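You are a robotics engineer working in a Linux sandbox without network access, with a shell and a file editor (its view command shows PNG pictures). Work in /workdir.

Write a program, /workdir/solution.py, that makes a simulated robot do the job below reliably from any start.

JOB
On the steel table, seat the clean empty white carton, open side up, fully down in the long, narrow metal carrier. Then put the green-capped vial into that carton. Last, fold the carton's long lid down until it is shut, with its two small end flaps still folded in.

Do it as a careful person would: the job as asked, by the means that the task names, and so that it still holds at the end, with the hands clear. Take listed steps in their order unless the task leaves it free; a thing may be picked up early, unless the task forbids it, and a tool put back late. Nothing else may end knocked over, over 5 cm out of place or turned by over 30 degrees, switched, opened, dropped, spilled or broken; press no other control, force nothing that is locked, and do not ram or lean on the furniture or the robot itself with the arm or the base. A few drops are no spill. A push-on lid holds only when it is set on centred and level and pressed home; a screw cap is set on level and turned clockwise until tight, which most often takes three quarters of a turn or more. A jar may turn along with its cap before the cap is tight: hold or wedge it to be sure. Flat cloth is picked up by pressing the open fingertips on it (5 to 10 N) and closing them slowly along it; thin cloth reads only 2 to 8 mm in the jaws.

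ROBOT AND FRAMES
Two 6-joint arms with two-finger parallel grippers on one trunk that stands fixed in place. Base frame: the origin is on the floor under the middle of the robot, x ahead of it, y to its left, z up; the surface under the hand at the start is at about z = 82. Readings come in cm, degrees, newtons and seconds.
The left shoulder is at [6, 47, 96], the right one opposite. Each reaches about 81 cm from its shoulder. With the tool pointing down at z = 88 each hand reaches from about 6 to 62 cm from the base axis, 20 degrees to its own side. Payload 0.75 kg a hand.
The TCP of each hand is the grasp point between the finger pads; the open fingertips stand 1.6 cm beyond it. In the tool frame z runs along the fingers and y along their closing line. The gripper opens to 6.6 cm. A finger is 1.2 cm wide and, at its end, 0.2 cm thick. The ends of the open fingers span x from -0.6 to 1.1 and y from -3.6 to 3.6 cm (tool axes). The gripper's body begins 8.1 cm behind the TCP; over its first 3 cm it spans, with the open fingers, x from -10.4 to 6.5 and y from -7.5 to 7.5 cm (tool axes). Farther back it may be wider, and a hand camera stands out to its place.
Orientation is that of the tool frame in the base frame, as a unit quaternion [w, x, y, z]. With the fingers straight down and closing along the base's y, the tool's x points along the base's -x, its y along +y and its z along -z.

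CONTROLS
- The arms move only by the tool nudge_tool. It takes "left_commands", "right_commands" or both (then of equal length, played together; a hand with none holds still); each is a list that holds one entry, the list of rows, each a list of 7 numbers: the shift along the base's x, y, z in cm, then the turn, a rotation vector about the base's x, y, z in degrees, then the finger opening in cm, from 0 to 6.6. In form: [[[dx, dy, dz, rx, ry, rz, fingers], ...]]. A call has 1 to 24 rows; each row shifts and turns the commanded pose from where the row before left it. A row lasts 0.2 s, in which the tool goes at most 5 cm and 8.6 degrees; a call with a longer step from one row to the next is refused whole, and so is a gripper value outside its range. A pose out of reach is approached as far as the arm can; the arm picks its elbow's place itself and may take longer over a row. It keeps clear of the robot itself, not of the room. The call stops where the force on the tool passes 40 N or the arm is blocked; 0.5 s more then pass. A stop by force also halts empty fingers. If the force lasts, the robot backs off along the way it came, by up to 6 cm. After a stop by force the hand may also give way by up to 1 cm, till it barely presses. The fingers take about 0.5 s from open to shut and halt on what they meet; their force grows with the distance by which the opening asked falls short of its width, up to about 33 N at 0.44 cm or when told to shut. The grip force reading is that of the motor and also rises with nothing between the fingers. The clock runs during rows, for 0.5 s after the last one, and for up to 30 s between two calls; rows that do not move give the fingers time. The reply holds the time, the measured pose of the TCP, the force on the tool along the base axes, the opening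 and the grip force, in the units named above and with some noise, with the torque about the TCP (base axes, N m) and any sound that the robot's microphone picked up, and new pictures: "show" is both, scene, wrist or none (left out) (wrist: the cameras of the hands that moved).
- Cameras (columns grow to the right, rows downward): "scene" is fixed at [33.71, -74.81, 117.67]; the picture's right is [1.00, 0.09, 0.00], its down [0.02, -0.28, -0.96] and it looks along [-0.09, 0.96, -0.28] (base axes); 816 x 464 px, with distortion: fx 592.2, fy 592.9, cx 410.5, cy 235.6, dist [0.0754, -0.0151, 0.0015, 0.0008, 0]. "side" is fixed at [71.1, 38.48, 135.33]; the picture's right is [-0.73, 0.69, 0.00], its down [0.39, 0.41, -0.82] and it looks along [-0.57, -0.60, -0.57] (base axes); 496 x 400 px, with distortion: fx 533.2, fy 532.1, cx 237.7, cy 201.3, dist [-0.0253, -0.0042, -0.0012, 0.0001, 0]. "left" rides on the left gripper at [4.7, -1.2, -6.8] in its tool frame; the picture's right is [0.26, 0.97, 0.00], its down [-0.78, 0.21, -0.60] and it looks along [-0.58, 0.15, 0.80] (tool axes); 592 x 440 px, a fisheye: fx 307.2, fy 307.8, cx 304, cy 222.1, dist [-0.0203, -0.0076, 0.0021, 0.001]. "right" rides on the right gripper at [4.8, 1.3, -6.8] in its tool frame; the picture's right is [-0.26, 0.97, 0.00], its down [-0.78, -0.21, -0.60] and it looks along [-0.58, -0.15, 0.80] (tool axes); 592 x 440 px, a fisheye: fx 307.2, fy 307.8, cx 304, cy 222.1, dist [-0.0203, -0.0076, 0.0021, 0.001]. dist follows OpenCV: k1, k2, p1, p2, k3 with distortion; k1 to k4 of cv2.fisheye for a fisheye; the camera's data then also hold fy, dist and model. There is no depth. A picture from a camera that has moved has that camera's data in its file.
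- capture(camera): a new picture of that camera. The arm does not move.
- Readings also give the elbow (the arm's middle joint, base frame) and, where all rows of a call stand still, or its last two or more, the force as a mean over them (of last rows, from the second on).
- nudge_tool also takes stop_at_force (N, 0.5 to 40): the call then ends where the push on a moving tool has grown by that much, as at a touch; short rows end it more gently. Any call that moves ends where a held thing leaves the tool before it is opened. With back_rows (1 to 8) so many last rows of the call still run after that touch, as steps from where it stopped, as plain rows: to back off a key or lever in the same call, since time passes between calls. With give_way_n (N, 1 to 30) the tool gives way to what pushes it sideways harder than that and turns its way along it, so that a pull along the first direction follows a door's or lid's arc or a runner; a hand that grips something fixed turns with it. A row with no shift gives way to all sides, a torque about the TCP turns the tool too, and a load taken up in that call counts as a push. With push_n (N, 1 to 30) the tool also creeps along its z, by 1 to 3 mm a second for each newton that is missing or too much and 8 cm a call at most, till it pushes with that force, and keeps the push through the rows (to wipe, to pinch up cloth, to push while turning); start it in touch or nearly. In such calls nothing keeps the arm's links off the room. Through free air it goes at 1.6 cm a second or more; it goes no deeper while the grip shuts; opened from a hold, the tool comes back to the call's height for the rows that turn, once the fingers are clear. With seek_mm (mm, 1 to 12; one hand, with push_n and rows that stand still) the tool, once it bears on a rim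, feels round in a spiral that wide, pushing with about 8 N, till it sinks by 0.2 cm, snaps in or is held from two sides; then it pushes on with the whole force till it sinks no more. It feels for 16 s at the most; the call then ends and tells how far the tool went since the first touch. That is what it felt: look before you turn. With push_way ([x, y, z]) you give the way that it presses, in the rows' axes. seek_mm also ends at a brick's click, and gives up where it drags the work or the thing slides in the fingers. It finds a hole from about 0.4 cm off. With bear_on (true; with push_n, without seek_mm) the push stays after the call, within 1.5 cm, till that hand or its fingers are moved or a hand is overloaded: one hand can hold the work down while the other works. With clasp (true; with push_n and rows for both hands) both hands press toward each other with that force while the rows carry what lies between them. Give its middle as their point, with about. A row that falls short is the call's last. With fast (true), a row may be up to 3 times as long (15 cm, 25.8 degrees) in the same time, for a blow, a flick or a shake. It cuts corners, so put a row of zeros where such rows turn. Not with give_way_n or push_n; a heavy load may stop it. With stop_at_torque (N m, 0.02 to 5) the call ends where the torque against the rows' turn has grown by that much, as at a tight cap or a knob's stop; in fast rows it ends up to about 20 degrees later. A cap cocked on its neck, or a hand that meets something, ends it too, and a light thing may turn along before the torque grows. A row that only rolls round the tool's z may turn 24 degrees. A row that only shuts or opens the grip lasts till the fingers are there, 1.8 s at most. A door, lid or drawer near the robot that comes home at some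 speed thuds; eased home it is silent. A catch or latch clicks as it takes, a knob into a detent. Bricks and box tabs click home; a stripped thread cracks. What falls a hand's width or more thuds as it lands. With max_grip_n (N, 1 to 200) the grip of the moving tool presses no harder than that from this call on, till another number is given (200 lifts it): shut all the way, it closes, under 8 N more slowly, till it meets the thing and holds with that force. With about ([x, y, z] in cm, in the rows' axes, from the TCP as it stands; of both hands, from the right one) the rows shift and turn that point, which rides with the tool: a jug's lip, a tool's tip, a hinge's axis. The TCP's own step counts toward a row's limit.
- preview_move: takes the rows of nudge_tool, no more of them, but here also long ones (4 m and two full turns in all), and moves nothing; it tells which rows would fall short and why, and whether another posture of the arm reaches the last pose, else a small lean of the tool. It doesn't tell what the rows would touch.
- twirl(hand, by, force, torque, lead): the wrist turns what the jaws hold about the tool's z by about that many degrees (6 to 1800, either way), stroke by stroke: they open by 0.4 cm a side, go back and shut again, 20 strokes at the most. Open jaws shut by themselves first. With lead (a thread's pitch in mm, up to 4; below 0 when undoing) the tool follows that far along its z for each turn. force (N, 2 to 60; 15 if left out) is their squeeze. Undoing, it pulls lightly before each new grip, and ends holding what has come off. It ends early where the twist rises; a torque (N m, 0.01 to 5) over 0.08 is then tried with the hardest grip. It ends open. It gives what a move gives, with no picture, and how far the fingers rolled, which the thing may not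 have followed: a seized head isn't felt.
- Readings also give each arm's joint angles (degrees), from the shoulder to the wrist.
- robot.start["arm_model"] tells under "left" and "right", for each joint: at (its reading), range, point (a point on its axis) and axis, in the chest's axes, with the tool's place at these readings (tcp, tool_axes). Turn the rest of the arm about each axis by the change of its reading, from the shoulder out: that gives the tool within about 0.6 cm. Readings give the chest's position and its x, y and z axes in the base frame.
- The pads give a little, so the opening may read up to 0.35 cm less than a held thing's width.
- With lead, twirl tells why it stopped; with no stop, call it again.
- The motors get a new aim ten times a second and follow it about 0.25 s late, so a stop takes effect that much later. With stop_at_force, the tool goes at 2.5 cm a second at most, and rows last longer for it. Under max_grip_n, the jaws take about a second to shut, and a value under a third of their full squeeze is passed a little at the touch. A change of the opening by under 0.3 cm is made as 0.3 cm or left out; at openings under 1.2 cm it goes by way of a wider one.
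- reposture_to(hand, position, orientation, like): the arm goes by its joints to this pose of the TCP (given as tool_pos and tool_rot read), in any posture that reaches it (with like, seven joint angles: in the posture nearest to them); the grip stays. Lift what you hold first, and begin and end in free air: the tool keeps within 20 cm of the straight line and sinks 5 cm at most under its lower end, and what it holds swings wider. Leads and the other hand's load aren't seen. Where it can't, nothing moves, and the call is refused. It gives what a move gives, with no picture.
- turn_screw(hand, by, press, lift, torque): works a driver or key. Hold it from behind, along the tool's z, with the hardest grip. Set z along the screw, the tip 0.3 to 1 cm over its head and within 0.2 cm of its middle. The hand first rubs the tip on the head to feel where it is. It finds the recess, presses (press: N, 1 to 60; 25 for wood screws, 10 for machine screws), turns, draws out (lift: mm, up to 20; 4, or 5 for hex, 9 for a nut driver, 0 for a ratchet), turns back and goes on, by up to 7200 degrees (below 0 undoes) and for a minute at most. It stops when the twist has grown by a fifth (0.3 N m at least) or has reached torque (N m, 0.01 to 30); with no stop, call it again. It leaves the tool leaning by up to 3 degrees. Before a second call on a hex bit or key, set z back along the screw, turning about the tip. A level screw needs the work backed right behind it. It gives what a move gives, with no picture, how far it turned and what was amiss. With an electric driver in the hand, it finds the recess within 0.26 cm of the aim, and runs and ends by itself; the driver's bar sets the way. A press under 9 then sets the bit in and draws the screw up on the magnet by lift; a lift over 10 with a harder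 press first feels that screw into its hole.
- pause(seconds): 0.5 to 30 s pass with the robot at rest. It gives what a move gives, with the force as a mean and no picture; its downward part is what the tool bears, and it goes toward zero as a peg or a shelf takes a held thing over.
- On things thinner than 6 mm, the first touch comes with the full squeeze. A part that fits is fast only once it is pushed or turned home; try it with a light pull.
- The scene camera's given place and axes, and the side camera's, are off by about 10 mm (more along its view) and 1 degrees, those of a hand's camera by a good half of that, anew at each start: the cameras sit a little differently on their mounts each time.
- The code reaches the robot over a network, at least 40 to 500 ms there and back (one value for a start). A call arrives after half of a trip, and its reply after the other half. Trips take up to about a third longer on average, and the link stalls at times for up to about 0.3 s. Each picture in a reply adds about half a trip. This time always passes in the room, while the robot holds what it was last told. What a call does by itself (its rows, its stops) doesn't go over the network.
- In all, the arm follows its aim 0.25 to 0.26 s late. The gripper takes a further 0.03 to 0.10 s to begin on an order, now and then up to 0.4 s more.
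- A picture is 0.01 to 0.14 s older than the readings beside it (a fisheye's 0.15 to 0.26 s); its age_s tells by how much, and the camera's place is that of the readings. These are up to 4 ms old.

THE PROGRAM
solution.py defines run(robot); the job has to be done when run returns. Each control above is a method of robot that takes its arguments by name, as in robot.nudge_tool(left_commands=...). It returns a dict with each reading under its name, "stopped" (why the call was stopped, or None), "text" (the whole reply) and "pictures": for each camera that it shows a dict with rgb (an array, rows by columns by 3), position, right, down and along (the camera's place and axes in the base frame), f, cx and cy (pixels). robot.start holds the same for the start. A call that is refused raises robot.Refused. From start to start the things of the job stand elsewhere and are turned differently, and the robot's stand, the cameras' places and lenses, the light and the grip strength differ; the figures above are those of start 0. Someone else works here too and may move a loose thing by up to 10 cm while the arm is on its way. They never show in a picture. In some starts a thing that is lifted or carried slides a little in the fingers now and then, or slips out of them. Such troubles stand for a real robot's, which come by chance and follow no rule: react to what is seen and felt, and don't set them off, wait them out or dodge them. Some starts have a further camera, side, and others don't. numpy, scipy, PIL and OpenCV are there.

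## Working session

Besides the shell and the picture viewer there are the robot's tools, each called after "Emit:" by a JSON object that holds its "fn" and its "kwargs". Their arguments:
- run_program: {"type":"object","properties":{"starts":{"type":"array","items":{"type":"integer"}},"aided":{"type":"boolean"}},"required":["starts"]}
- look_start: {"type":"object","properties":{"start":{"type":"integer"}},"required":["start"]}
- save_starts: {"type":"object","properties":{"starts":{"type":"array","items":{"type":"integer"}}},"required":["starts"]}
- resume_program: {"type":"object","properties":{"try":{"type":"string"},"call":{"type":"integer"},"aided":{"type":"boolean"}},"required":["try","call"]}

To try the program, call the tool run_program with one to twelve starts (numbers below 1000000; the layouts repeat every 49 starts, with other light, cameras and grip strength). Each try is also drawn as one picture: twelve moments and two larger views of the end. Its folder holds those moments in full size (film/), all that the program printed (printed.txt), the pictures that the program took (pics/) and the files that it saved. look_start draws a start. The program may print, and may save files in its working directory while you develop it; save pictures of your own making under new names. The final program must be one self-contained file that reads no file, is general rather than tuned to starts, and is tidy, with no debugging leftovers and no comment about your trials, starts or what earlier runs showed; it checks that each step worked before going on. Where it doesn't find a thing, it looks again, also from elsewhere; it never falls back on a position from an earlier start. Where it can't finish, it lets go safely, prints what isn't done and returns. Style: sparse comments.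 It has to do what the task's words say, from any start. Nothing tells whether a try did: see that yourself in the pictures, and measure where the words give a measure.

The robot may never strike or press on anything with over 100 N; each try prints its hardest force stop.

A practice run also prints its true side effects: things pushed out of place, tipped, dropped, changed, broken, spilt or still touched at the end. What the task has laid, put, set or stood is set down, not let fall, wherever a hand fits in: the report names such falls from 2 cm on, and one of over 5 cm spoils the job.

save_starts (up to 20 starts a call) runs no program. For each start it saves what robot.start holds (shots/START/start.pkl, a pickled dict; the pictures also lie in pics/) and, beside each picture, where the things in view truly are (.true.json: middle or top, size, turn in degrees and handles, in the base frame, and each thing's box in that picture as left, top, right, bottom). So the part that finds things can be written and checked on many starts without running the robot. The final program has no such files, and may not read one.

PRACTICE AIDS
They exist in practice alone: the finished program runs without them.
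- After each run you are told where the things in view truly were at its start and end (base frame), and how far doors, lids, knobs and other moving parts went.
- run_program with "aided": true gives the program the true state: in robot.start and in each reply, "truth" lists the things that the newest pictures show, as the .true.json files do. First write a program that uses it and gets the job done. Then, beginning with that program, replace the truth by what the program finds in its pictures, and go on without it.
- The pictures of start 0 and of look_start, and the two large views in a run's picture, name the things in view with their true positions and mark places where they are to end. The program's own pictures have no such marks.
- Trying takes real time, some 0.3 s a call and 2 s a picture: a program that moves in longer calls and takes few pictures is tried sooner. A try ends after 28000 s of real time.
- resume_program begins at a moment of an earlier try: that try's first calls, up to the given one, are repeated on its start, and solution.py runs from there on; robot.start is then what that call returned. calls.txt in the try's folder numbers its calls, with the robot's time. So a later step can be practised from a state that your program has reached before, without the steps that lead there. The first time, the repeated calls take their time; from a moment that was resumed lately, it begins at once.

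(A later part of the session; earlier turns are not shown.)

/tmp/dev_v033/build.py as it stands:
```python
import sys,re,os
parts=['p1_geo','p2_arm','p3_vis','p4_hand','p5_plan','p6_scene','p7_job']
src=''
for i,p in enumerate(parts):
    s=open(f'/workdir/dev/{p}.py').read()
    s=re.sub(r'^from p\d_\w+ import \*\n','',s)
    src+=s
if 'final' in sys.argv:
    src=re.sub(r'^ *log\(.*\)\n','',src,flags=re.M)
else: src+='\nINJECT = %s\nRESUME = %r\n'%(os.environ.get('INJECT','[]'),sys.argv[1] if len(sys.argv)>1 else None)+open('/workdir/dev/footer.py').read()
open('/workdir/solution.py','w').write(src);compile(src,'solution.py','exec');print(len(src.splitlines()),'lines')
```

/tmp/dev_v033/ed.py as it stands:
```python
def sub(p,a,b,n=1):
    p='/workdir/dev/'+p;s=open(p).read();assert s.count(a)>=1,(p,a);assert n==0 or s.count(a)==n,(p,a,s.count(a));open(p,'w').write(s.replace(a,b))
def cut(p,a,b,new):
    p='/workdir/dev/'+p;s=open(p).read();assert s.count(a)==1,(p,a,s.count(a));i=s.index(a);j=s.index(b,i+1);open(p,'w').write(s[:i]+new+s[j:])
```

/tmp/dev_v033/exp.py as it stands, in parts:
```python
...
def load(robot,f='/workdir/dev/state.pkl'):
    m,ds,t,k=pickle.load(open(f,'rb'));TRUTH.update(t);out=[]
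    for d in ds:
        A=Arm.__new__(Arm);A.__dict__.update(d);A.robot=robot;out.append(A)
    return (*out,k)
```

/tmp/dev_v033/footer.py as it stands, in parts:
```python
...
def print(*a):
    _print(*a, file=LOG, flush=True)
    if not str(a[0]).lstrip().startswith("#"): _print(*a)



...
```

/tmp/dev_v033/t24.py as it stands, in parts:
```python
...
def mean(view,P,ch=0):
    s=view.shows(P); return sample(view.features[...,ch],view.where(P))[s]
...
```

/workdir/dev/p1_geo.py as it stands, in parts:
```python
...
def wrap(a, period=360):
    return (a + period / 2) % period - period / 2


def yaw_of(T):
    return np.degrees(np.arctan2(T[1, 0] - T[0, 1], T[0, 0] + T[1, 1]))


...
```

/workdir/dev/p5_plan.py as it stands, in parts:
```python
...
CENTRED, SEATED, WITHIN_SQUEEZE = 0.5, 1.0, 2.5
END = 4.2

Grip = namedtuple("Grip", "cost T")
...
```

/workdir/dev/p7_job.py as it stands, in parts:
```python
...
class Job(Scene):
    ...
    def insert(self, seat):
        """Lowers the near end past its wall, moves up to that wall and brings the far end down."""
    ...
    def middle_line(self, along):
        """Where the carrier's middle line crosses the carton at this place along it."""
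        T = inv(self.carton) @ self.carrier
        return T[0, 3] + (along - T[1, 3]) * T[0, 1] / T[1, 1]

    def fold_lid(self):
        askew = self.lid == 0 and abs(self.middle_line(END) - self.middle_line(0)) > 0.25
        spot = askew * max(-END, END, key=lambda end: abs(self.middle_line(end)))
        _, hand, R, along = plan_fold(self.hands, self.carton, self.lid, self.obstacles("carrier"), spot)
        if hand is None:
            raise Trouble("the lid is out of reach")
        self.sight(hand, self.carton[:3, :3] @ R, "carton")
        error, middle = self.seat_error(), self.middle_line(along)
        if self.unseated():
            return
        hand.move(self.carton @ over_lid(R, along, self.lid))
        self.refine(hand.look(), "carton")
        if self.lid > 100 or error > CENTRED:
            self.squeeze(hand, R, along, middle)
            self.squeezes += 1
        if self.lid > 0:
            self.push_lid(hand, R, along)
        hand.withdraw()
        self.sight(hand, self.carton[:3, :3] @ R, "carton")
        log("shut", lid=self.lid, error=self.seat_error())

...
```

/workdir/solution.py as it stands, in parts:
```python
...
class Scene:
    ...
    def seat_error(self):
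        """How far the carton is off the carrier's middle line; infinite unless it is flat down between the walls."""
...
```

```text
truly, parts that move: carton lid turns from 0 (shut) to 165 (open) degrees: 130.3 at the start, 130.3 to 130.3 on the way, 130.3 at the end; front dust flap turns from 0 (shut) to 150 (open) degrees: -0 at the start, -0 to -0 on the way, -0 at the end; rear dust flap turns from 0 (shut) to 150 (open) degrees: -0 at the start, -0 to -0 on the way, -0 at the end; front dust flap turns from 0 (shut) to 150 (open) degrees: 112 at the start, 112 to 112 on the way, 112 at the end; tool drawer slides from 0 (shut) to 300 (open) mm: 0 at the start, 0 to 0 on the way, 0 at the end; carton lid turns from 0 (shut) to 165 (open) degrees: 125 at the start, 125 to 125 on the way, 125 at the end; front dust flap turns from 0 (shut) to 150 (open) degrees: 112 at the start, 112 to 112 on the way, 112 at the end; sample box lid turns from 0 (shut) to 115 (open) degrees: -0 at the start, -0 to -0 on the way, -0 at the end
The carton is seated, holds the vial and is shut.

start 587367: the program ran to its end; ended at 223 s after 152 calls; force stops 0; side effects: none; picture: runs/035_start587367/film.png
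truly, at the start (base frame, cm): empty carton middle [38.7, 20.2, 84.0], turned 143.0 degrees; carton carrier top [41.8, 3.7, 82.4], turned -43.0 degrees; green-capped vial middle [34.2, -13.8, 83.7], turned -90.0 degrees; empty carton top [38.7, 20.2, 82.2], turned 143.0 degrees; carton lid middle [36.2, 22.0, 87.6], turned to 130.3 degrees (shut 0.0, open 165.0); flip-off cap middle [34.2, -13.8, 85.6], turned -90.0 degrees; carton carrier middle [41.8, 3.7, 83.8], turned -43.0 degrees; rear dust flap middle [36.0, 16.6, 86.1], turned to -0.0 degrees (shut 0.0, open 150.0); front dust flap middle [41.3, 23.8, 86.1], turned to -0.0 degrees (shut 0.0, open 150.0); front dust flap middle [49.8, 22.0, 87.3], turned to 112.0 degrees (shut 0.0, open 150.0); packed vial middle [51.8, 23.0, 84.1], turned 153.0 degrees; packed vial middle [52.0, 21.3, 84.1], turned -75.0 degrees; carton lid middle [56.4, 19.5, 87.7], turned to 125.0 degrees (shut 0.0, open 165.0); packed vial middle [53.9, 23.2, 84.1], turned 81.0 degrees; packed vial middle [54.1, 21.5, 84.1], turned -37.0 degrees; tool drawer middle [38.7, -11.8, 70.0], slid to 0.0 (shut 0.0, open 30.0)
truly, at the end (base frame, cm): empty carton middle [41.7, 4.0, 84.4], turned -44.0 degrees; carton carrier top [41.9, 3.8, 82.4], turned -43.0 degrees; green-capped vial middle [41.9, 4.2, 84.3], turned -73.0 degrees; empty carton top [41.7, 4.0, 82.6], turned -44.0 degrees; carton lid middle [41.7, 4.0, 86.6], turned to -0.0 degrees (shut 0.0, open 165.0); front dust flap middle [49.8, 22.0, 87.3], turned to 112.0 degrees (shut 0.0, open 150.0); sample box lid middle [56.0, 45.0, 86.8], turned to -0.0 degrees (shut 0.0, open 115.0); start button middle [55.7, -50.5, 88.2], slid to -0.0 (shut 0.0, open 0.4); packed vial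 middle [51.8, 23.0, 84.1], turned 153.0 degrees; packed vial middle [52.0, 21.3, 84.1], turned -75.0 degrees; reject tray middle [57.2, -38.5, 84.2], turned -93.0 degrees; lidded sample box middle [56.2, 45.0, 84.3], turned -94.0 degrees; packed vial middle [53.9, 23.2, 84.1], turned 81.0 degrees; capless vial middle [58.2, -39.8, 84.1], turned -40.0 degrees; packed vial middle [54.1, 21.5, 84.1], turned -37.0 degrees; stop button middle [55.7, -57.4, 88.2], slid to -0.0 (shut 0.0, open 0.4)
truly, parts that move: carton lid turns from 0 (shut) to 165 (open) degrees: 130.3 at the start, 130.3 to 130.3 on the way, 130.3 at the end; rear dust flap turns from 0 (shut) to 150 (open) degrees: -0 at the start, -0 to -0 on the way, -0 at the end; front dust flap turns from 0 (shut) to 150 (open) degrees: -0 at the start, -0 to -0 on the way, -0 at the end; front dust flap turns from 0 (shut) to 150 (open) degrees: 112 at the start, 112 to 112 on the way, 112 at the end; carton lid turns from 0 (shut) to 165 (open) degrees: 125 at the start, 125 to 125 on the way, 125 at the end; tool drawer slides from 0 (shut) to 300 (open) mm: 0 at the start, 0 to 0 on the way, 0 at the end; sample box lid turns from 0 (shut) to 115 (open) degrees: -0 at the start, -0 to -0 on the way, -0 at the end; carton lid turns from 0 (shut) to 165 (open) degrees: 130.3 at the start, -0 to 130.5 on the way, -0 at the end
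The carton is seated, holds the vial and is shut.

start 935954: the program ran to its end; ended at 213 s after 146 calls; force stops 0; side effects: none; picture: runs/035_start935954/film.png
truly, at the start (base frame, cm): empty carton middle [30.8, 15.4, 84.0], turned -134.0 degrees; carton carrier top [38.6, -4.1, 82.4], turned 9.0 degrees; green-capped vial middle [27.3, -13.8, 83.7], turned -90.0 degrees; empty carton top [30.8, 15.4, 82.2], turned -134.0 degrees; carton lid middle [28.6, 13.2, 87.6], turned to 130.3 degrees (shut 0.0, open 165.0); flip-off cap middle [27.3, -13.8, 85.6], turned -90.0 degrees; front dust flap middle [42.9, 22.0, 87.3], turned to 112.0 degrees (shut 0.0, open 150.0); front dust flap middle [27.5, 18.5, 86.1], turned to -0.0 degrees (shut 0.0, open 150.0); carton carrier middle [38.6, -4.1, 83.8], turned 9.0 degrees; rear dust flap middle [34.0, 12.2, 86.1], turned to -0.0 degrees (shut 0.0, open 150.0); carton lid middle [49.5, 19.5, 87.7], turned to 125.0 degrees (shut 0.0, open 165.0); packed vial middle [44.9, 23.0, 84.1], turned 153.0 degrees; packed vial middle [45.1, 21.3, 84.1], turned -75.0 degrees; packed vial middle [47.0, 23.2, 84.1], turned 81.0 degrees; packed vial middle [47.2, 21.5, 84.1], turned -37.0 degrees; packed vial middle [49.2, 23.3, 84.1], turned 39.0 degrees
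truly, at the end (base frame, cm): empty carton middle [39.0, -3.8, 84.4], turned -171.0 degrees; carton carrier top [38.6, -3.8, 82.4], turned 10.0 degrees; green-capped vial middle [38.4, -3.9, 84.3], turned -125.0 degrees; empty carton top [39.0, -3.8, 82.6], turned -171.0 degrees; carton lid middle [39.0, -3.8, 86.6], turned to -0.0 degrees (shut 0.0, open 165.0); front dust flap middle [42.9, 22.0, 87.3], turned to 112.0 degrees (shut 0.0, open 150.0); packed vial middle [44.9, 23.0, 84.1], turned 153.0 degrees; lidded sample box middle [49.3, 45.0, 84.3], turned -94.0 degrees; reject tray middle [50.3, -38.5, 84.2], turned -93.0 degrees; packed vial middle [45.1, 21.3, 84.1], turned -75.0 degrees; packed vial middle [47.0, 23.2, 84.1], turned 81.0 degrees; capless vial middle [51.3, -39.8, 84.1], turned -40.0 degrees; packed vial middle [47.2, 21.5, 84.1], turned -37.0 degrees; carton lid middle [49.5, 19.5, 87.7], turned to 125.0 degrees (shut 0.0, open 165.0); packed vial middle [49.2, 23.3, 84.1], turned 39.0 degrees; capless vial middle [53.3, -36.8, 84.1], turned -90.0 degrees
truly, parts that move: carton lid turns from 0 (shut) to 165 (open) degrees: 130.3 at the start, 130.3 to 130.3 on the way, 130.3 at the end; front dust flap turns from 0 (shut) to 150 (open) degrees: 112 at the start, 112 to 112 on the way, 112 at the end; front dust flap turns from 0 (shut) to 150 (open) degrees: -0 at the start, -0 to -0 on the way, -0 at the end; rear dust flap turns from 0 (shut) to 150 (open) degrees: -0 at the start, -0 to -0 on the way, -0 at the end; carton lid turns from 0 (shut) to 165 (open) degrees: 125 at the start, 125 to 125 on the way, 125 at the end; carton lid turns from 0 (shut) to 165 (open) degrees: 130.3 at the start, -0 to 130.3 on the way, -0 at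 the end; sample box lid turns from 0 (shut) to 115 (open) degrees: -0 at the start, -0 to -0 on the way, -0 at the end; carton lid turns from 0 (shut) to 165 (open) degrees: 125 at the start, 125 to 125 on the way, 125 at the end
The carton is seated, holds the vial and is shut.

start 93351: the program ran to its end; ended at 270 s after 149 calls; force stops 0; side effects: none; picture: runs/035_start93351/film.png
truly, at the start (base frame, cm): empty carton middle [46.7, 18.4, 84.0], turned -63.0 degrees; carton carrier top [40.5, -1.4, 82.4], turned -145.0 degrees; green-capped vial middle [39.9, -18.8, 83.7], turned -90.0 degrees; empty carton top [46.7, 18.4, 82.2], turned -63.0 degrees; carton lid middle [48.1, 15.6, 87.6], turned to 130.3 degrees (shut 0.0, open 165.0); front dust flap middle [42.7, 16.3, 86.1], turned to -0.0 degrees (shut 0.0, open 150.0); rear dust flap middle [50.7, 20.4, 86.1], turned to -0.0 degrees (shut 0.0, open 150.0); carton carrier middle [40.5, -1.4, 83.8], turned -145.0 degrees; flip-off cap middle [39.9, -18.8, 85.6], turned -90.0 degrees; front dust flap middle [55.5, 17.0, 87.3], turned to 112.0 degrees (shut 0.0, open 150.0); sample box lid middle [61.7, 40.0, 86.8], turned to -0.0 degrees (shut 0.0, open 115.0); front dust flap middle [54.0, 51.5, 87.3], turned to 112.1 degrees (shut 0.0, open 150.0); packed vial middle [57.5, 18.0, 84.1], turned 153.0 degrees; carton lid middle [60.3, 48.4, 87.7], turned to 125.7 degrees (shut 0.0, open 165.0); packed vial middle [57.7, 16.3, 84.1], turned -75.0 degrees; lidded sample box middle [61.9, 40.0, 84.3], turned -94.0 degrees
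truly, at the end (base frame, cm): empty carton middle [40.6, -1.3, 84.4], turned -147.0 degrees; carton carrier top [40.4, -1.3, 82.4], turned -146.0 degrees; green-capped vial middle [40.7, -1.4, 84.3], turned -101.0 degrees; empty carton top [40.6, -1.3, 82.6], turned -147.0 degrees; carton lid middle [40.6, -1.3, 86.6], turned to -0.0 degrees (shut 0.0, open 165.0); start button middle [50.7, -55.5, 88.2], slid to -0.0 (shut 0.0, open 0.4); front dust flap middle [54.0, 51.5, 87.3], turned to 112.1 degrees (shut 0.0, open 150.0); stop button middle [50.7, -62.4, 88.2], slid to -0.0 (shut 0.0, open 0.4); carton lid middle [60.3, 48.4, 87.7], turned to 125.7 degrees (shut 0.0, open 165.0); sample box lid middle [61.7, 40.0, 86.8], turned to -0.0 degrees (shut 0.0, open 115.0); carton drawer middle [33.7, 26.4, 70.0], slid to 0.0 (shut 0.0, open 30.0); front dust flap middle [55.5, 17.0, 87.3], turned to 112.0 degrees (shut 0.0, open 150.0); power switch middle [58.7, -55.5, 88.8], turned to 90.0 degrees (shut 0.0, open 90.0); lidded sample box middle [61.9, 40.0, 84.3], turned -94.0 degrees; rear dust flap middle [43.1, -5.1, 86.5], turned to -0.0 degrees (shut 0.0, open 150.0); kitchen scale tare button middle [37.4, 74.5, 87.9], slid to -0.0 (shut 0.0, open 0.2)
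truly, parts that move: carton lid turns from 0 (shut) to 165 (open) degrees: 130.3 at the start, 130.3 to 130.3 on the way, 130.3 at the end; front dust flap turns from 0 (shut) to 150 (open) degrees: -0 at the start, -0 to -0 on the way, -0 at the end; rear dust flap turns from 0 (shut) to 150 (open) degrees: -0 at the start, -0 to -0 on the way, -0 at the end; front dust flap turns from 0 (shut) to 150 (open) degrees: 112 at the start, 112 to 112 on the way, 112 at the end; sample box lid turns from 0 (shut) to 115 (open) degrees: -0 at the start, -0 to -0 on the way, -0 at the end; front dust flap turns from 0 (shut) to 150 (open) degrees: 112.1 at the start, 112.1 to 112.1 on the way, 112.1 at the end; carton lid turns from 0 (shut) to 165 (open) degrees: 125.7 at the start, 125.7 to 125.7 on the way, 125.7 at the end; tool drawer slides from 0 (shut) to 300 (open) mm: 0 at the start, 0 to 0 on the way, 0 at the end
The carton is seated, holds the vial and is shut.

start 814975: the program ran to its end; ended at 222 s after 154 calls; force stops 0; side effects: none; picture: runs/035_start814975/film.png
truly, at the start (base frame, cm): empty carton middle [34.5, 4.6, 84.0], turned -33.0 degrees; carton carrier top [53.0, 5.8, 82.4], turned 77.0 degrees; green-capped vial middle [34.1, -13.8, 83.7], turned -90.0 degrees; empty carton top [34.5, 4.6, 82.2], turned -33.0 degrees; carton lid middle [37.1, 2.9, 87.6], turned to 130.3 degrees (shut 0.0, open 165.0); rear dust flap middle [37.0, 8.3, 86.1], turned to -0.0 degrees (shut 0.0, open 150.0); front dust flap middle [32.1, 0.8, 86.1], turned to -0.0 degrees (shut 0.0, open 150.0); flip-off cap middle [34.1, -13.8, 85.6], turned -90.0 degrees; front dust flap middle [49.7, 22.0, 87.3], turned to 112.0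 degrees (shut 0.0, open 150.0); packed vial middle [51.9, 21.3, 84.1], turned -75.0 degrees; packed vial middle [51.7, 23.0, 84.1], turned 153.0 degrees; carton lid middle [56.3, 19.5, 87.7], turned to 125.0 degrees (shut 0.0, open 165.0); packed vial middle [54.0, 21.5, 84.1], turned -37.0 degrees; packed vial middle [53.8, 23.2, 84.1], turned 81.0 degrees; carton carrier middle [53.0, 5.8, 83.8], turned 77.0 degrees; packed vial middle [56.1, 21.6, 84.1], turned 126.0 degrees
truly, at the end (base frame, cm): empty carton middle [53.1, 5.6, 84.4], turned 76.0 degrees; green-capped vial middle [53.0, 5.5, 84.3], turned -26.0 degrees; carton lid middle [53.1, 5.6, 86.6], turned to -0.0 degrees (shut 0.0, open 165.0); front dust flap middle [49.7, 22.0, 87.3], turned to 112.0 degrees (shut 0.0, open 150.0); sample box lid middle [55.9, 45.0, 86.8], turned to -0.0 degrees (shut 0.0, open 115.0); start button middle [55.7, -50.5, 88.2], slid to -0.0 (shut 0.0, open 0.4); packed vial middle [51.7, 23.0, 84.1], turned 153.0 degrees; packed vial middle [51.9, 21.3, 84.1], turned -75.0 degrees; lidded sample box middle [56.1, 45.0, 84.3], turned -94.0 degrees; reject tray middle [57.1, -38.5, 84.2], turned -93.0 degrees; packed vial middle [53.8, 23.2, 84.1], turned 81.0 degrees; capless vial middle [58.1, -39.8, 84.1], turned -40.0 degrees; carton lid middle [57.1, 53.2, 87.7], turned to 125.0 degrees (shut 0.0, open 165.0); packed vial middle [54.0, 21.5, 84.1], turned -37.0 degrees; stop button middle [55.7, -57.4, 88.2], slid to -0.0 (shut 0.0, open 0.4); carton lid middle [56.3, 19.5, 87.7], turned to 125.0 degrees (shut 0.0, open 165.0)
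truly, parts that move: carton lid turns from 0 (shut) to 165 (open) degrees: 130.3 at the start, 130.3 to 130.3 on the way, 130.3 at the end; rear dust flap turns from 0 (shut) to 150 (open) degrees: -0 at the start, -0 to -0 on the way, -0 at the end; front dust flap turns from 0 (shut) to 150 (open) degrees: -0 at the start, -0 to -0 on the way, -0 at the end; front dust flap turns from 0 (shut) to 150 (open) degrees: 112 at the start, 112 to 112 on the way, 112 at the end; carton lid turns from 0 (shut) to 165 (open) degrees: 125 at the start, 125 to 125 on the way, 125 at the end; sample box lid turns from 0 (shut) to 115 (open) degrees: -0 at the start, -0 to -0 on the way, -0 at the end; carton lid turns from 0 (shut) to 165 (open) degrees: 125 at the start, 125 to 125 on the way, 125 at the end; front dust flap turns from 0 (shut) to 150 (open) degrees: 112 at the start, -0 to 112 on the way, 112 at the end
The carton is seated, holds the vial and is shut.

start 344968: the program ran to its end; ended at 242 s after 161 calls; force stops 0; side effects: none; picture: runs/035_start344968/film.png
truly, at the start (base frame, cm): empty carton middle [49.9, 3.8, 84.0], turned 24.0 degrees; carton carrier top [47.4, -18.4, 82.4], turned -19.0 degrees; green-capped vial middle [39.8, -18.8, 83.7], turned -90.0 degrees; empty carton top [49.9, 3.8, 82.2], turned 24.0 degrees; carton lid middle [52.7, 5.1, 87.6], turned to 130.3 degrees (shut 0.0, open 165.0); flip-off cap middle [39.8, -18.8, 85.6], turned -90.0 degrees; rear dust flap middle [48.1, 7.9, 86.1], turned to -0.0 degrees (shut 0.0, open 150.0); carton carrier middle [47.4, -18.4, 83.8], turned -19.0 degrees; front dust flap middle [55.4, 17.0, 87.3], turned to 112.0 degrees (shut 0.0, open 150.0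); front dust flap middle [51.8, -0.3, 86.1], turned to -0.0 degrees (shut 0.0, open 150.0); packed vial middle [57.6, 16.3, 84.1], turned -75.0 degrees; packed vial middle [57.4, 18.0, 84.1], turned 153.0 degrees; carton lid middle [62.0, 14.5, 87.7], turned to 125.0 degrees (shut 0.0, open 165.0); packed vial middle [59.7, 16.5, 84.1], turned -37.0 degrees; packed vial middle [59.5, 18.2, 84.1], turned 81.0 degrees; tool drawer middle [33.7, -16.8, 70.0], slid to 0.0 (shut 0.0, open 30.0)
truly, at the end (base frame, cm): empty carton middle [47.6, -18.3, 84.4], turned -18.0 degrees; carton carrier top [47.4, -18.4, 82.4], turned -19.0 degrees; green-capped vial middle [47.8, -18.3, 84.3], turned -151.0 degrees; empty carton top [47.6, -18.3, 82.6], turned -18.0 degrees; carton lid middle [47.6, -18.3, 86.6], turned to -0.0 degrees (shut 0.0, open 165.0); front dust flap middle [46.3, -22.6, 86.5], turned to -0.0 degrees (shut 0.0, open 150.0); start button middle [50.7, -55.5, 88.2], slid to -0.0 (shut 0.0, open 0.4); flip-off cap middle [47.8, -18.3, 86.2], turned -151.0 degrees; carton carrier middle [47.4, -18.4, 83.8], turned -19.0 degrees; front dust flap middle [56.3, 51.2, 87.3], turned to 112.0 degrees (shut 0.0, open 150.0); stop button middle [50.7, -62.4, 88.2], slid to -0.0 (shut 0.0, open 0.4); rear dust flap middle [49.0, -14.0, 86.5], turned to -0.0 degrees (shut 0.0, open 150.0); carton drawer middle [33.7, 26.4, 70.0], slid to 0.0 (shut 0.0, open 30.0); sample box lid middle [61.6, 40.0, 86.8], turned to -0.0 degrees (shut 0.0, open 115.0); power switch middle [58.7, -55.5, 88.8], turned to 90.0 degrees (shut 0.0, open 90.0); front dust flap middle [55.4, 17.0, 87.3], turned to 112.0 degrees (shut 0.0, open 150.0)
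truly, parts that move: carton lid turns from 0 (shut) to 165 (open) degrees: 130.3 at the start, 130.3 to 130.3 on the way, 130.3 at the end; rear dust flap turns from 0 (shut) to 150 (open) degrees: -0 at the start, -0 to -0 on the way, -0 at the end; front dust flap turns from 0 (shut) to 150 (open) degrees: 112 at the start, 112 to 112 on the way, 112 at the end; front dust flap turns from 0 (shut) to 150 (open) degrees: -0 at the start, -0 to -0 on the way, -0 at the end; carton lid turns from 0 (shut) to 165 (open) degrees: 125 at the start, 125 to 125 on the way, 125 at the end; tool drawer slides from 0 (shut) to 300 (open) mm: 0 at the start, 0 to 0 on the way, 0 at the end; front dust flap turns from 0 (shut) to 150 (open) degrees: 112 at the start, 112 to 112 on the way, 112 at the end; sample box lid turns from 0 (shut) to 115 (open) degrees: -0 at the start, -0 to -0 on the way, -0 at the end
The carton is seated, holds the vial and is shut.
```

```bash
cd /workdir; cat > dev/t27.py <<'E'
import sys,glob,pickle; sys.path.insert(0,'/workdir/dev')
from p1_geo import *
np.set_printoptions(precision=2,suppress=True)
rows=[]
for d in sorted(glob.glob('/workdir/runs/0[23]*')):
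    try: R=pickle.load(open(d+'/records.pkl','rb')); TR=pickle.load(open(d+'/trace.pkl','rb'))
    except Exception as e: continue
    sq=[r for r in R if r['tag']=='squeezed' and 'C' in r['truth'] and 'K' in r['truth']]
    sh=[r for r in R if r['tag']=='shut' and 'C' in r['truth']]
    if not sq or not sh: continue
    def off(t):
        T=inv(t['C'])@t['K']; return -T[0,3], wrap(yaw_of(T),180)
    pre=[r for r in R if r['tag']=='astride'][0]
    a,b,c=off(pre['truth']),off(sq[0]['truth']),off(sh[0]['truth'])
    rows.append((a[0],b[0],c[0],c[1],sq[0]['middle'],sh[0]['error']))
    print(d[-14:],np.array(rows[-1]))
rows=np.array(rows);print(len(rows),rows.mean(0),rows.std(0))
E
python dev/t27.py | tail -50
```

```text
s/023_start111 [-0.1   0.1   0.1   0.    0.05  0.17]
s/023_start117 [ 0.38  0.28  0.08  2.   -0.41  0.4 ]
s/023_start119 [-0.17 -0.05 -0.17  0.    0.17  0.05]
s/023_start126 [-1.11 -2.19 -2.13 -1.    0.3   2.24]
s/023_start129 [ 0.22  0.45  0.45  1.   -0.11  0.77]
s/023_start130 [-0.49 -0.28 -0.08  1.    0.21  0.09]
s/024_start113 [-0.   -0.31 -0.31  2.   -0.    0.51]
s/024_start126 [-0.15 -0.01 -0.01 -1.    0.09  0.23]
s/024_start131 [-0.38 -0.18 -0.39  1.    0.28  0.34]
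s/024_start132 [ 0.16 -0.03 -0.03  0.   -0.17  0.23]
s/024_start139 [-0.12 -0.11 -0.21  0.    0.07  0.37]
s/024_start178 [0.05 0.14 0.22 1.   0.05 0.41]
s/026_start164 [-0.   -0.   -0.1   0.   -0.09  0.03]
ns/026_start24 [-0.19 -0.09  0.04  0.    0.19  0.25]
ns/026_start26 [ 0.07  0.07 -0.01 -1.   -0.26  0.15]
uns/026_start3 [-0.06 -0.06 -0.14  0.   -0.05  0.02]
ns/027_start27 [-0.03 -0.34 -0.47  1.   -0.13  0.43]
ns/027_start29 [-0.04 -0.18 -0.27  1.    0.13  0.16]
ns/027_start30 [-0.09 -0.09 -0.1   0.    0.08   inf]
ns/027_start35 [-0.13 -0.22 -0.16 -1.    0.06  0.07]
ns/028_start38 [-1.04  0.08  0.08  2.    0.89  0.34]
ns/028_start40 [-1.43  0.2   0.1   2.    1.53  0.2 ]
ns/031_start36 [-0.19 -0.09 -0.28 -1.    0.25  0.25]
ns/032_start39 [-0.12 -0.31 -0.23  1.    0.05  0.46]
ns/033_start37 [ 0.18 -0.04 -0.04  4.   -0.22  0.33]
ns/033_start42 [-1.38 -0.39 -0.31  8.    0.57  0.7 ]
ns/033_start43 [-0.27 -0.13 -0.36  2.    0.25  0.38]
ns/034_start42 [-0.31  0.4   0.4   2.    0.86  0.31]
28 [-0.24 -0.12 -0.16  0.93  0.17   inf] [0.45 0.45 0.44 1.81 0.39  nan]
numpy/_core/_methods.py:190: RuntimeWarning: invalid value encountered in subtract
  x = asanyarray(arr - arrmean)
```

View /workdir/runs/035_start935954/film.png

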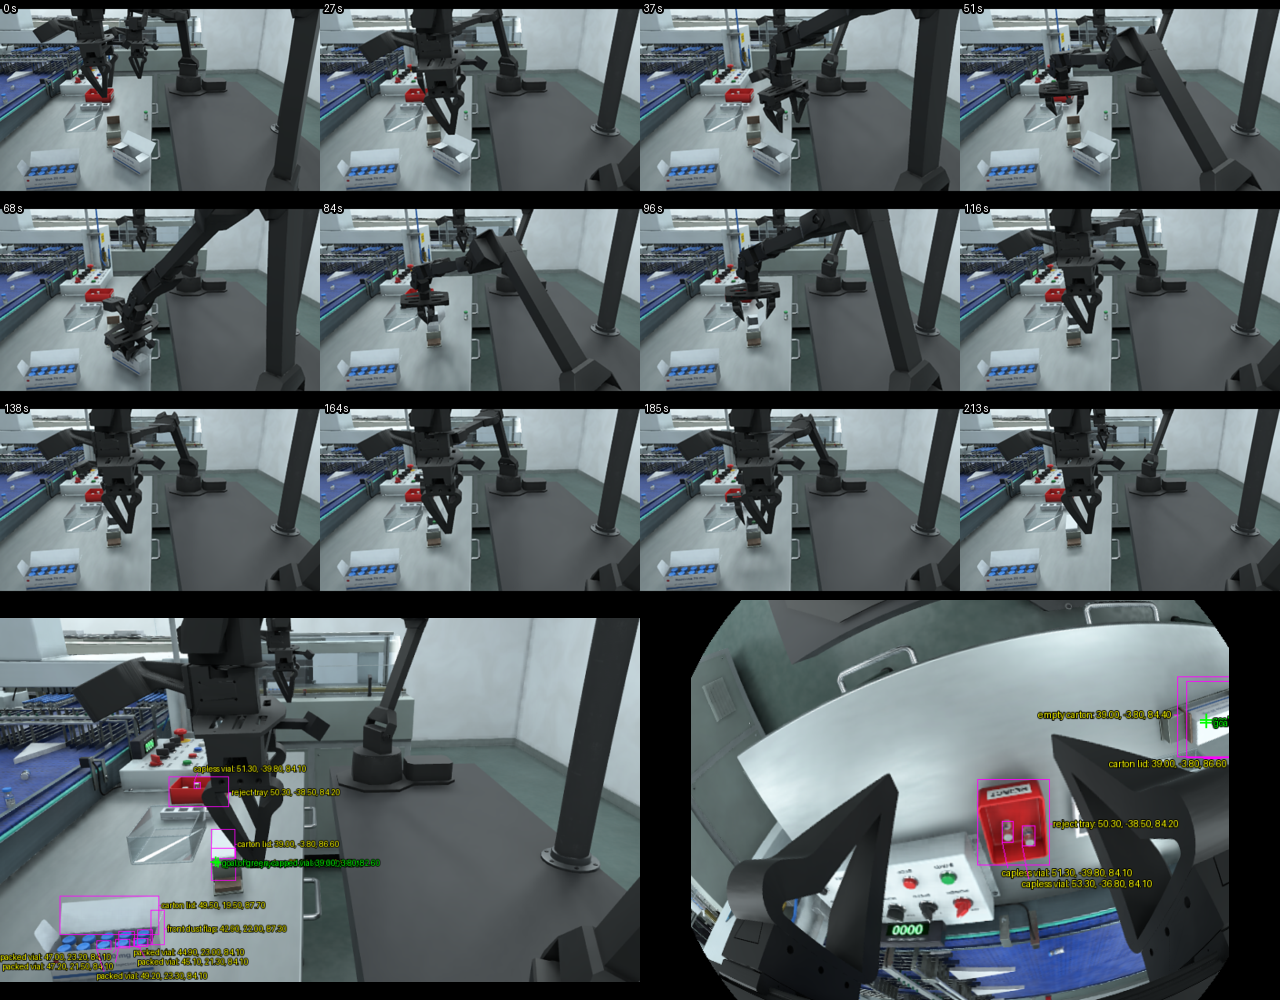

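```bash
cd /workdir; python - <<'E'
import sys; sys.path.insert(0,'dev')
from ed import *
sub('p7_job.py','error, middle = self.seat_error(), self.middle_line(along)','error, middle = self.seat_error(), self.middle_line(along) + LID_SHOVE * (self.lid > 0)')
sub('p5_plan.py','END = 4.2\n','END, LID_SHOVE = 4.2, 0.1\n')
E
python dev/build.py final; cp solution.py /tmp/final_v036.py
```

```text
1811 lines
```

Emit:
{"fn": "run_program", "kwargs": {"starts": [60426,138239,696497,671655,112424,386659,145876,885002,681849,95124,908133,199006]}}

```text
start 60426: the program ran to its end; ended at 231 s after 140 calls; force stops 0; side effects: none; picture: runs/036_start60426/film.png
truly, at the start (base frame, cm): empty carton middle [26.5, 13.9, 84.0], turned -29.0 degrees; carton carrier top [38.3, 3.4, 82.4], turned -95.0 degrees; green-capped vial middle [30.0, -18.8, 83.7], turned -90.0 degrees; empty carton top [26.5, 13.9, 82.2], turned -29.0 degrees; carton lid middle [29.2, 12.4, 87.6], turned to 130.3 degrees (shut 0.0, open 165.0); front dust flap middle [24.3, 10.0, 86.1], turned to -0.0 degrees (shut 0.0, open 150.0); carton carrier middle [38.3, 3.4, 83.8], turned -95.0 degrees; flip-off cap middle [30.0, -18.8, 85.6], turned -90.0 degrees; rear dust flap middle [28.8, 17.8, 86.1], turned to -0.0 degrees (shut 0.0, open 150.0); front dust flap middle [45.6, 17.0, 87.3], turned to 112.0 degrees (shut 0.0, open 150.0); carton lid middle [52.2, 14.5, 87.7], turned to 125.0 degrees (shut 0.0, open 165.0); packed vial middle [47.8, 16.3, 84.1], turned -75.0 degrees; packed vial middle [47.6, 18.0, 84.1], turned 153.0 degrees; packed vial middle [49.9, 16.5, 84.1], turned -37.0 degrees; packed vial middle [49.7, 18.2, 84.1], turned 81.0 degrees; packed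 vial middle [52.0, 16.6, 84.1], turned 126.0 degrees
truly, at the end (base frame, cm): empty carton middle [38.0, 3.2, 84.4], turned 85.0 degrees; carton carrier top [38.0, 3.4, 82.4], turned -95.0 degrees; green-capped vial middle [37.9, 2.9, 84.3], turned -64.0 degrees; empty carton top [38.0, 3.2, 82.6], turned 85.0 degrees; carton lid middle [38.0, 3.2, 86.6], turned to -0.0 degrees (shut 0.0, open 165.0); front dust flap middle [46.6, 51.1, 87.3], turned to 112.0 degrees (shut 0.0, open 150.0); sample box lid middle [51.8, 40.0, 86.8], turned to -0.0 degrees (shut 0.0, open 115.0); carton lid middle [53.0, 48.2, 87.7], turned to 125.0 degrees (shut 0.0, open 165.0); lidded sample box middle [52.0, 40.0, 84.3], turned -94.0 degrees; front dust flap middle [45.6, 17.0, 87.3], turned to 112.0 degrees (shut 0.0, open 150.0); start button middle [50.7, -55.5, 88.2], slid to -0.0 (shut 0.0, open 0.4); reject tray middle [53.0, -43.5, 84.2], turned -93.0 degrees; vial rack middle [53.0, -32.5, 82.9], turned -90.0 degrees; capless vial middle [54.0, -44.8, 84.1], turned -40.0 degrees; capless vial middle [56.0, -41.8, 84.1], turned -90.0 degrees; packed vial middle [47.6, 18.0, 84.1], turned 153.0 degrees
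truly, parts that move: carton lid turns from 0 (shut) to 165 (open) degrees: 130.3 at the start, 130.3 to 130.3 on the way, 130.3 at the end; front dust flap turns from 0 (shut) to 150 (open) degrees: -0 at the start, -0 to -0 on the way, -0 at the end; rear dust flap turns from 0 (shut) to 150 (open) degrees: -0 at the start, -0 to -0 on the way, -0 at the end; front dust flap turns from 0 (shut) to 150 (open) degrees: 112 at the start, 112 to 112 on the way, 112 at the end; carton lid turns from 0 (shut) to 165 (open) degrees: 125 at the start, 125 to 125 on the way, 125 at the end; front dust flap turns from 0 (shut) to 150 (open) degrees: 112 at the start, 112 to 112 on the way, 112 at the end; sample box lid turns from 0 (shut) to 115 (open) degrees: -0 at the start, -0 to -0 on the way, -0 at the end; carton lid turns from 0 (shut) to 165 (open) degrees: 125 at the start, 125 to 125 on the way, 125 at the end
The carton is seated, holds the vial and is shut.

start 138239: the program ran to its end; ended at 189 s after 149 calls; force stops 0; side effects: none; picture: runs/036_start138239/film.png
truly, at the start (base frame, cm): empty carton middle [28.8, 17.0, 84.0], turned 74.0 degrees; carton carrier top [39.3, 1.2, 82.4], turned 16.0 degrees; green-capped vial middle [29.0, -13.8, 83.7], turned -90.0 degrees; empty carton top [28.8, 17.0, 82.2], turned 74.0 degrees; carton lid middle [29.7, 20.0, 87.6], turned to 130.3 degrees (shut 0.0, open 165.0); flip-off cap middle [29.0, -13.8, 85.6], turned -90.0 degrees; carton carrier middle [39.3, 1.2, 83.8], turned 16.0 degrees; front dust flap middle [33.1, 15.8, 86.1], turned to -0.0 degrees (shut 0.0, open 150.0); rear dust flap middle [24.5, 18.3, 86.1], turned to -0.0 degrees (shut 0.0, open 150.0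); front dust flap middle [44.6, 22.0, 87.3], turned to 112.0 degrees (shut 0.0, open 150.0); sample box lid middle [50.8, 45.0, 86.8], turned to -0.0 degrees (shut 0.0, open 115.0); packed vial middle [46.6, 23.0, 84.1], turned 153.0 degrees; transparent box middle [52.5, -13.0, 84.7], turned -88.0 degrees; packed vial middle [46.8, 21.3, 84.1], turned -75.0 degrees; packed vial middle [48.7, 23.2, 84.1], turned 81.0 degrees; carton lid middle [51.2, 19.5, 87.7], turned to 125.0 degrees (shut 0.0, open 165.0)
truly, at the end (base frame, cm): empty carton middle [39.3, 1.3, 84.4], turned 15.0 degrees; carton carrier top [39.2, 1.5, 82.4], turned 16.0 degrees; green-capped vial middle [38.9, 1.0, 84.3], turned -135.0 degrees; empty carton top [39.3, 1.3, 82.6], turned 15.0 degrees; carton lid middle [39.3, 1.3, 86.6], turned to -0.0 degrees (shut 0.0, open 165.0); front dust flap middle [44.6, 22.0, 87.3], turned to 112.0 degrees (shut 0.0, open 150.0); sample box lid middle [50.8, 45.0, 86.8], turned to -0.0 degrees (shut 0.0, open 115.0); start button middle [50.7, -50.5, 88.2], slid to -0.0 (shut 0.0, open 0.4); front dust flap middle [45.6, 56.1, 87.3], turned to 112.0 degrees (shut 0.0, open 150.0); packed vial middle [46.6, 23.0, 84.1], turned 153.0 degrees; reject tray middle [52.0, -38.5, 84.2], turned -93.0 degrees; lidded sample box middle [51.0, 45.0, 84.3], turned -94.0 degrees; packed vial middle [46.8, 21.3, 84.1], turned -75.0 degrees; capless vial middle [53.0, -39.8, 84.1], turned -40.0 degrees; packed vial middle [48.7, 23.2, 84.1], turned 81.0 degrees; carton lid middle [52.0, 53.2, 87.7], turned to 125.0 degrees (shut 0.0, open 165.0)
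truly, parts that move: carton lid turns from 0 (shut) to 165 (open) degrees: 130.3 at the start, 130.3 to 130.3 on the way, 130.3 at the end; front dust flap turns from 0 (shut) to 150 (open) degrees: -0 at the start, -0 to -0 on the way, -0 at the end; rear dust flap turns from 0 (shut) to 150 (open) degrees: -0 at the start, -0 to -0 on the way, -0 at the end; front dust flap turns from 0 (shut) to 150 (open) degrees: 112 at the start, 112 to 112 on the way, 112 at the end; sample box lid turns from 0 (shut) to 115 (open) degrees: -0 at the start, -0 to -0 on the way, -0 at the end; carton lid turns from 0 (shut) to 165 (open) degrees: 125 at the start, 125 to 125 on the way, 125 at the end; carton lid turns from 0 (shut) to 165 (open) degrees: 130.3 at the start, 130.3 to 130.6 on the way, 130.6 at the end; front dust flap turns from 0 (shut) to 150 (open) degrees: 112 at the start, 112 to 112 on the way, 112 at the end
Trouble in shutting the lid: the carton is no longer where it was.
The carton is seated, holds the vial and is shut.

start 696497: the program ran to its end; ended at 217 s after 141 calls; force stops 0; side effects: none; picture: runs/036_start696497/film.png
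truly, at the start (base frame, cm): empty carton middle [38.0, 5.5, 84.0], turned 96.0 degrees; carton carrier top [28.6, -6.3, 82.4], turned -75.0 degrees; green-capped vial middle [23.4, -18.8, 83.7], turned -90.0 degrees; empty carton top [38.0, 5.5, 82.2], turned 96.0 degrees; carton lid middle [37.7, 8.6, 87.6], turned to 130.3 degrees (shut 0.0, open 165.0); front dust flap middle [39.0, 17.0, 87.3], turned to 112.0 degrees (shut 0.0, open 150.0); rear dust flap middle [33.5, 5.1, 86.1], turned to -0.0 degrees (shut 0.0, open 150.0); start button middle [50.7, -55.5, 88.2], slid to -0.0 (shut 0.0, open 0.4); carton lid middle [45.6, 14.5, 87.7], turned to 125.0 degrees (shut 0.0, open 165.0); capless vial middle [47.4, -44.8, 84.1], turned -40.0 degrees; reject tray middle [46.4, -43.5, 84.2], turned -93.0 degrees; packed vial middle [41.2, 16.3, 84.1], turned -75.0 degrees; packed vial middle [41.0, 18.0, 84.1], turned 153.0 degrees; front dust flap middle [42.5, 6.0, 86.1], turned to -0.0 degrees (shut 0.0, open 150.0); capless vial middle [49.4, -41.8, 84.1], turned -90.0 degrees; packed vial middle [43.3, 16.5, 84.1], turned -37.0 degrees
truly, at the end (base frame, cm): empty carton middle [28.6, -6.3, 84.4], turned 105.0 degrees; carton carrier top [28.5, -6.4, 82.4], turned -75.0 degrees; green-capped vial middle [28.5, -5.9, 84.3], turned -50.0 degrees; empty carton top [28.6, -6.3, 82.6], turned 105.0 degrees; carton lid middle [28.6, -6.3, 86.6], turned to -0.0 degrees (shut 0.0, open 165.0); front dust flap middle [40.0, 51.1, 87.3], turned to 112.0 degrees (shut 0.0, open 150.0); sample box lid middle [45.2, 40.0, 86.8], turned to -0.0 degrees (shut 0.0, open 115.0); carton lid middle [46.4, 48.2, 87.7], turned to 125.0 degrees (shut 0.0, open 165.0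); lidded sample box middle [45.4, 40.0, 84.3], turned -94.0 degrees; reject tray middle [46.4, -43.5, 84.2], turned -93.0 degrees; front dust flap middle [39.0, 17.0, 87.3], turned to 112.0 degrees (shut 0.0, open 150.0); capless vial middle [47.4, -44.8, 84.1], turned -40.0 degrees; vial rack middle [46.4, -32.5, 82.9], turned -90.0 degrees; capless vial middle [49.4, -41.8, 84.1], turned -90.0 degrees; oil-stained carton middle [46.4, 51.2, 84.0], turned -90.0 degrees; packed vial middle [41.0, 18.0, 84.1], turned 153.0 degrees
truly, parts that move: carton lid turns from 0 (shut) to 165 (open) degrees: 130.3 at the start, 130.3 to 131.1 on the way, 131.1 at the end; front dust flap turns from 0 (shut) to 150 (open) degrees: 112 at the start, 112 to 112 on the way, 112 at the end; rear dust flap turns from 0 (shut) to 150 (open) degrees: -0 at the start, -0 to -0 on the way, -0 at the end; start button slides from 0 (shut) to 4 (open) mm: -0 at the start, -0 to -0 on the way, -0 at the end; carton lid turns from 0 (shut) to 165 (open) degrees: 125 at the start, 125 to 125 on the way, 125 at the end; front dust flap turns from 0 (shut) to 150 (open) degrees: -0 at the start, -0 to -0 on the way, -0 at the end; power switch turns from 0 (shut) to 90 (open) degrees: 90 at the start, 90 to 90 on the way, 90 at the end; front dust flap turns from 0 (shut) to 150 (open) degrees: 112 at the start, 112 to 112 on the way, 112 at the end
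The carton is seated, holds the vial and is shut.

start 671655: the program ran to its end; ended at 207 s after 135 calls; force stops 0; side effects: none; picture: runs/036_start671655/film.png
truly, at the start (base frame, cm): empty carton middle [31.2, 2.8, 84.0], turned -104.0 degrees; carton carrier top [48.9, -11.3, 82.4], turned -17.0 degrees; green-capped vial middle [38.4, -23.8, 83.7], turned -90.0 degrees; empty carton top [31.2, 2.8, 82.2], turned -104.0 degrees; carton lid middle [30.4, -0.2, 87.6], turned to 130.3 degrees (shut 0.0, open 165.0); front dust flap middle [26.8, 3.9, 86.1], turned to -0.0 degrees (shut 0.0, open 150.0); rear dust flap middle [35.6, 1.6, 86.1], turned to -0.0 degrees (shut 0.0, open 150.0); flip-off cap middle [38.4, -23.8, 85.6], turned -90.0 degrees; carton carrier middle [48.9, -11.3, 83.8], turned -17.0 degrees; front dust flap middle [54.0, 12.0, 87.3], turned to 112.0 degrees (shut 0.0, open 150.0); carton lid middle [60.6, 9.5, 87.7], turned to 125.0 degrees (shut 0.0, open 165.0); packed vial middle [58.3, 11.5, 84.1], turned -37.0 degrees; packed vial middle [58.1, 13.2, 84.1], turned 81.0 degrees; tool drawer middle [33.7, -21.8, 70.0], slid to 0.0 (shut 0.0, open 30.0); transparent box middle [61.9, -23.0, 84.7], turned -88.0 degrees; packed vial middle [60.4, 11.6, 84.1], turned 126.0 degrees
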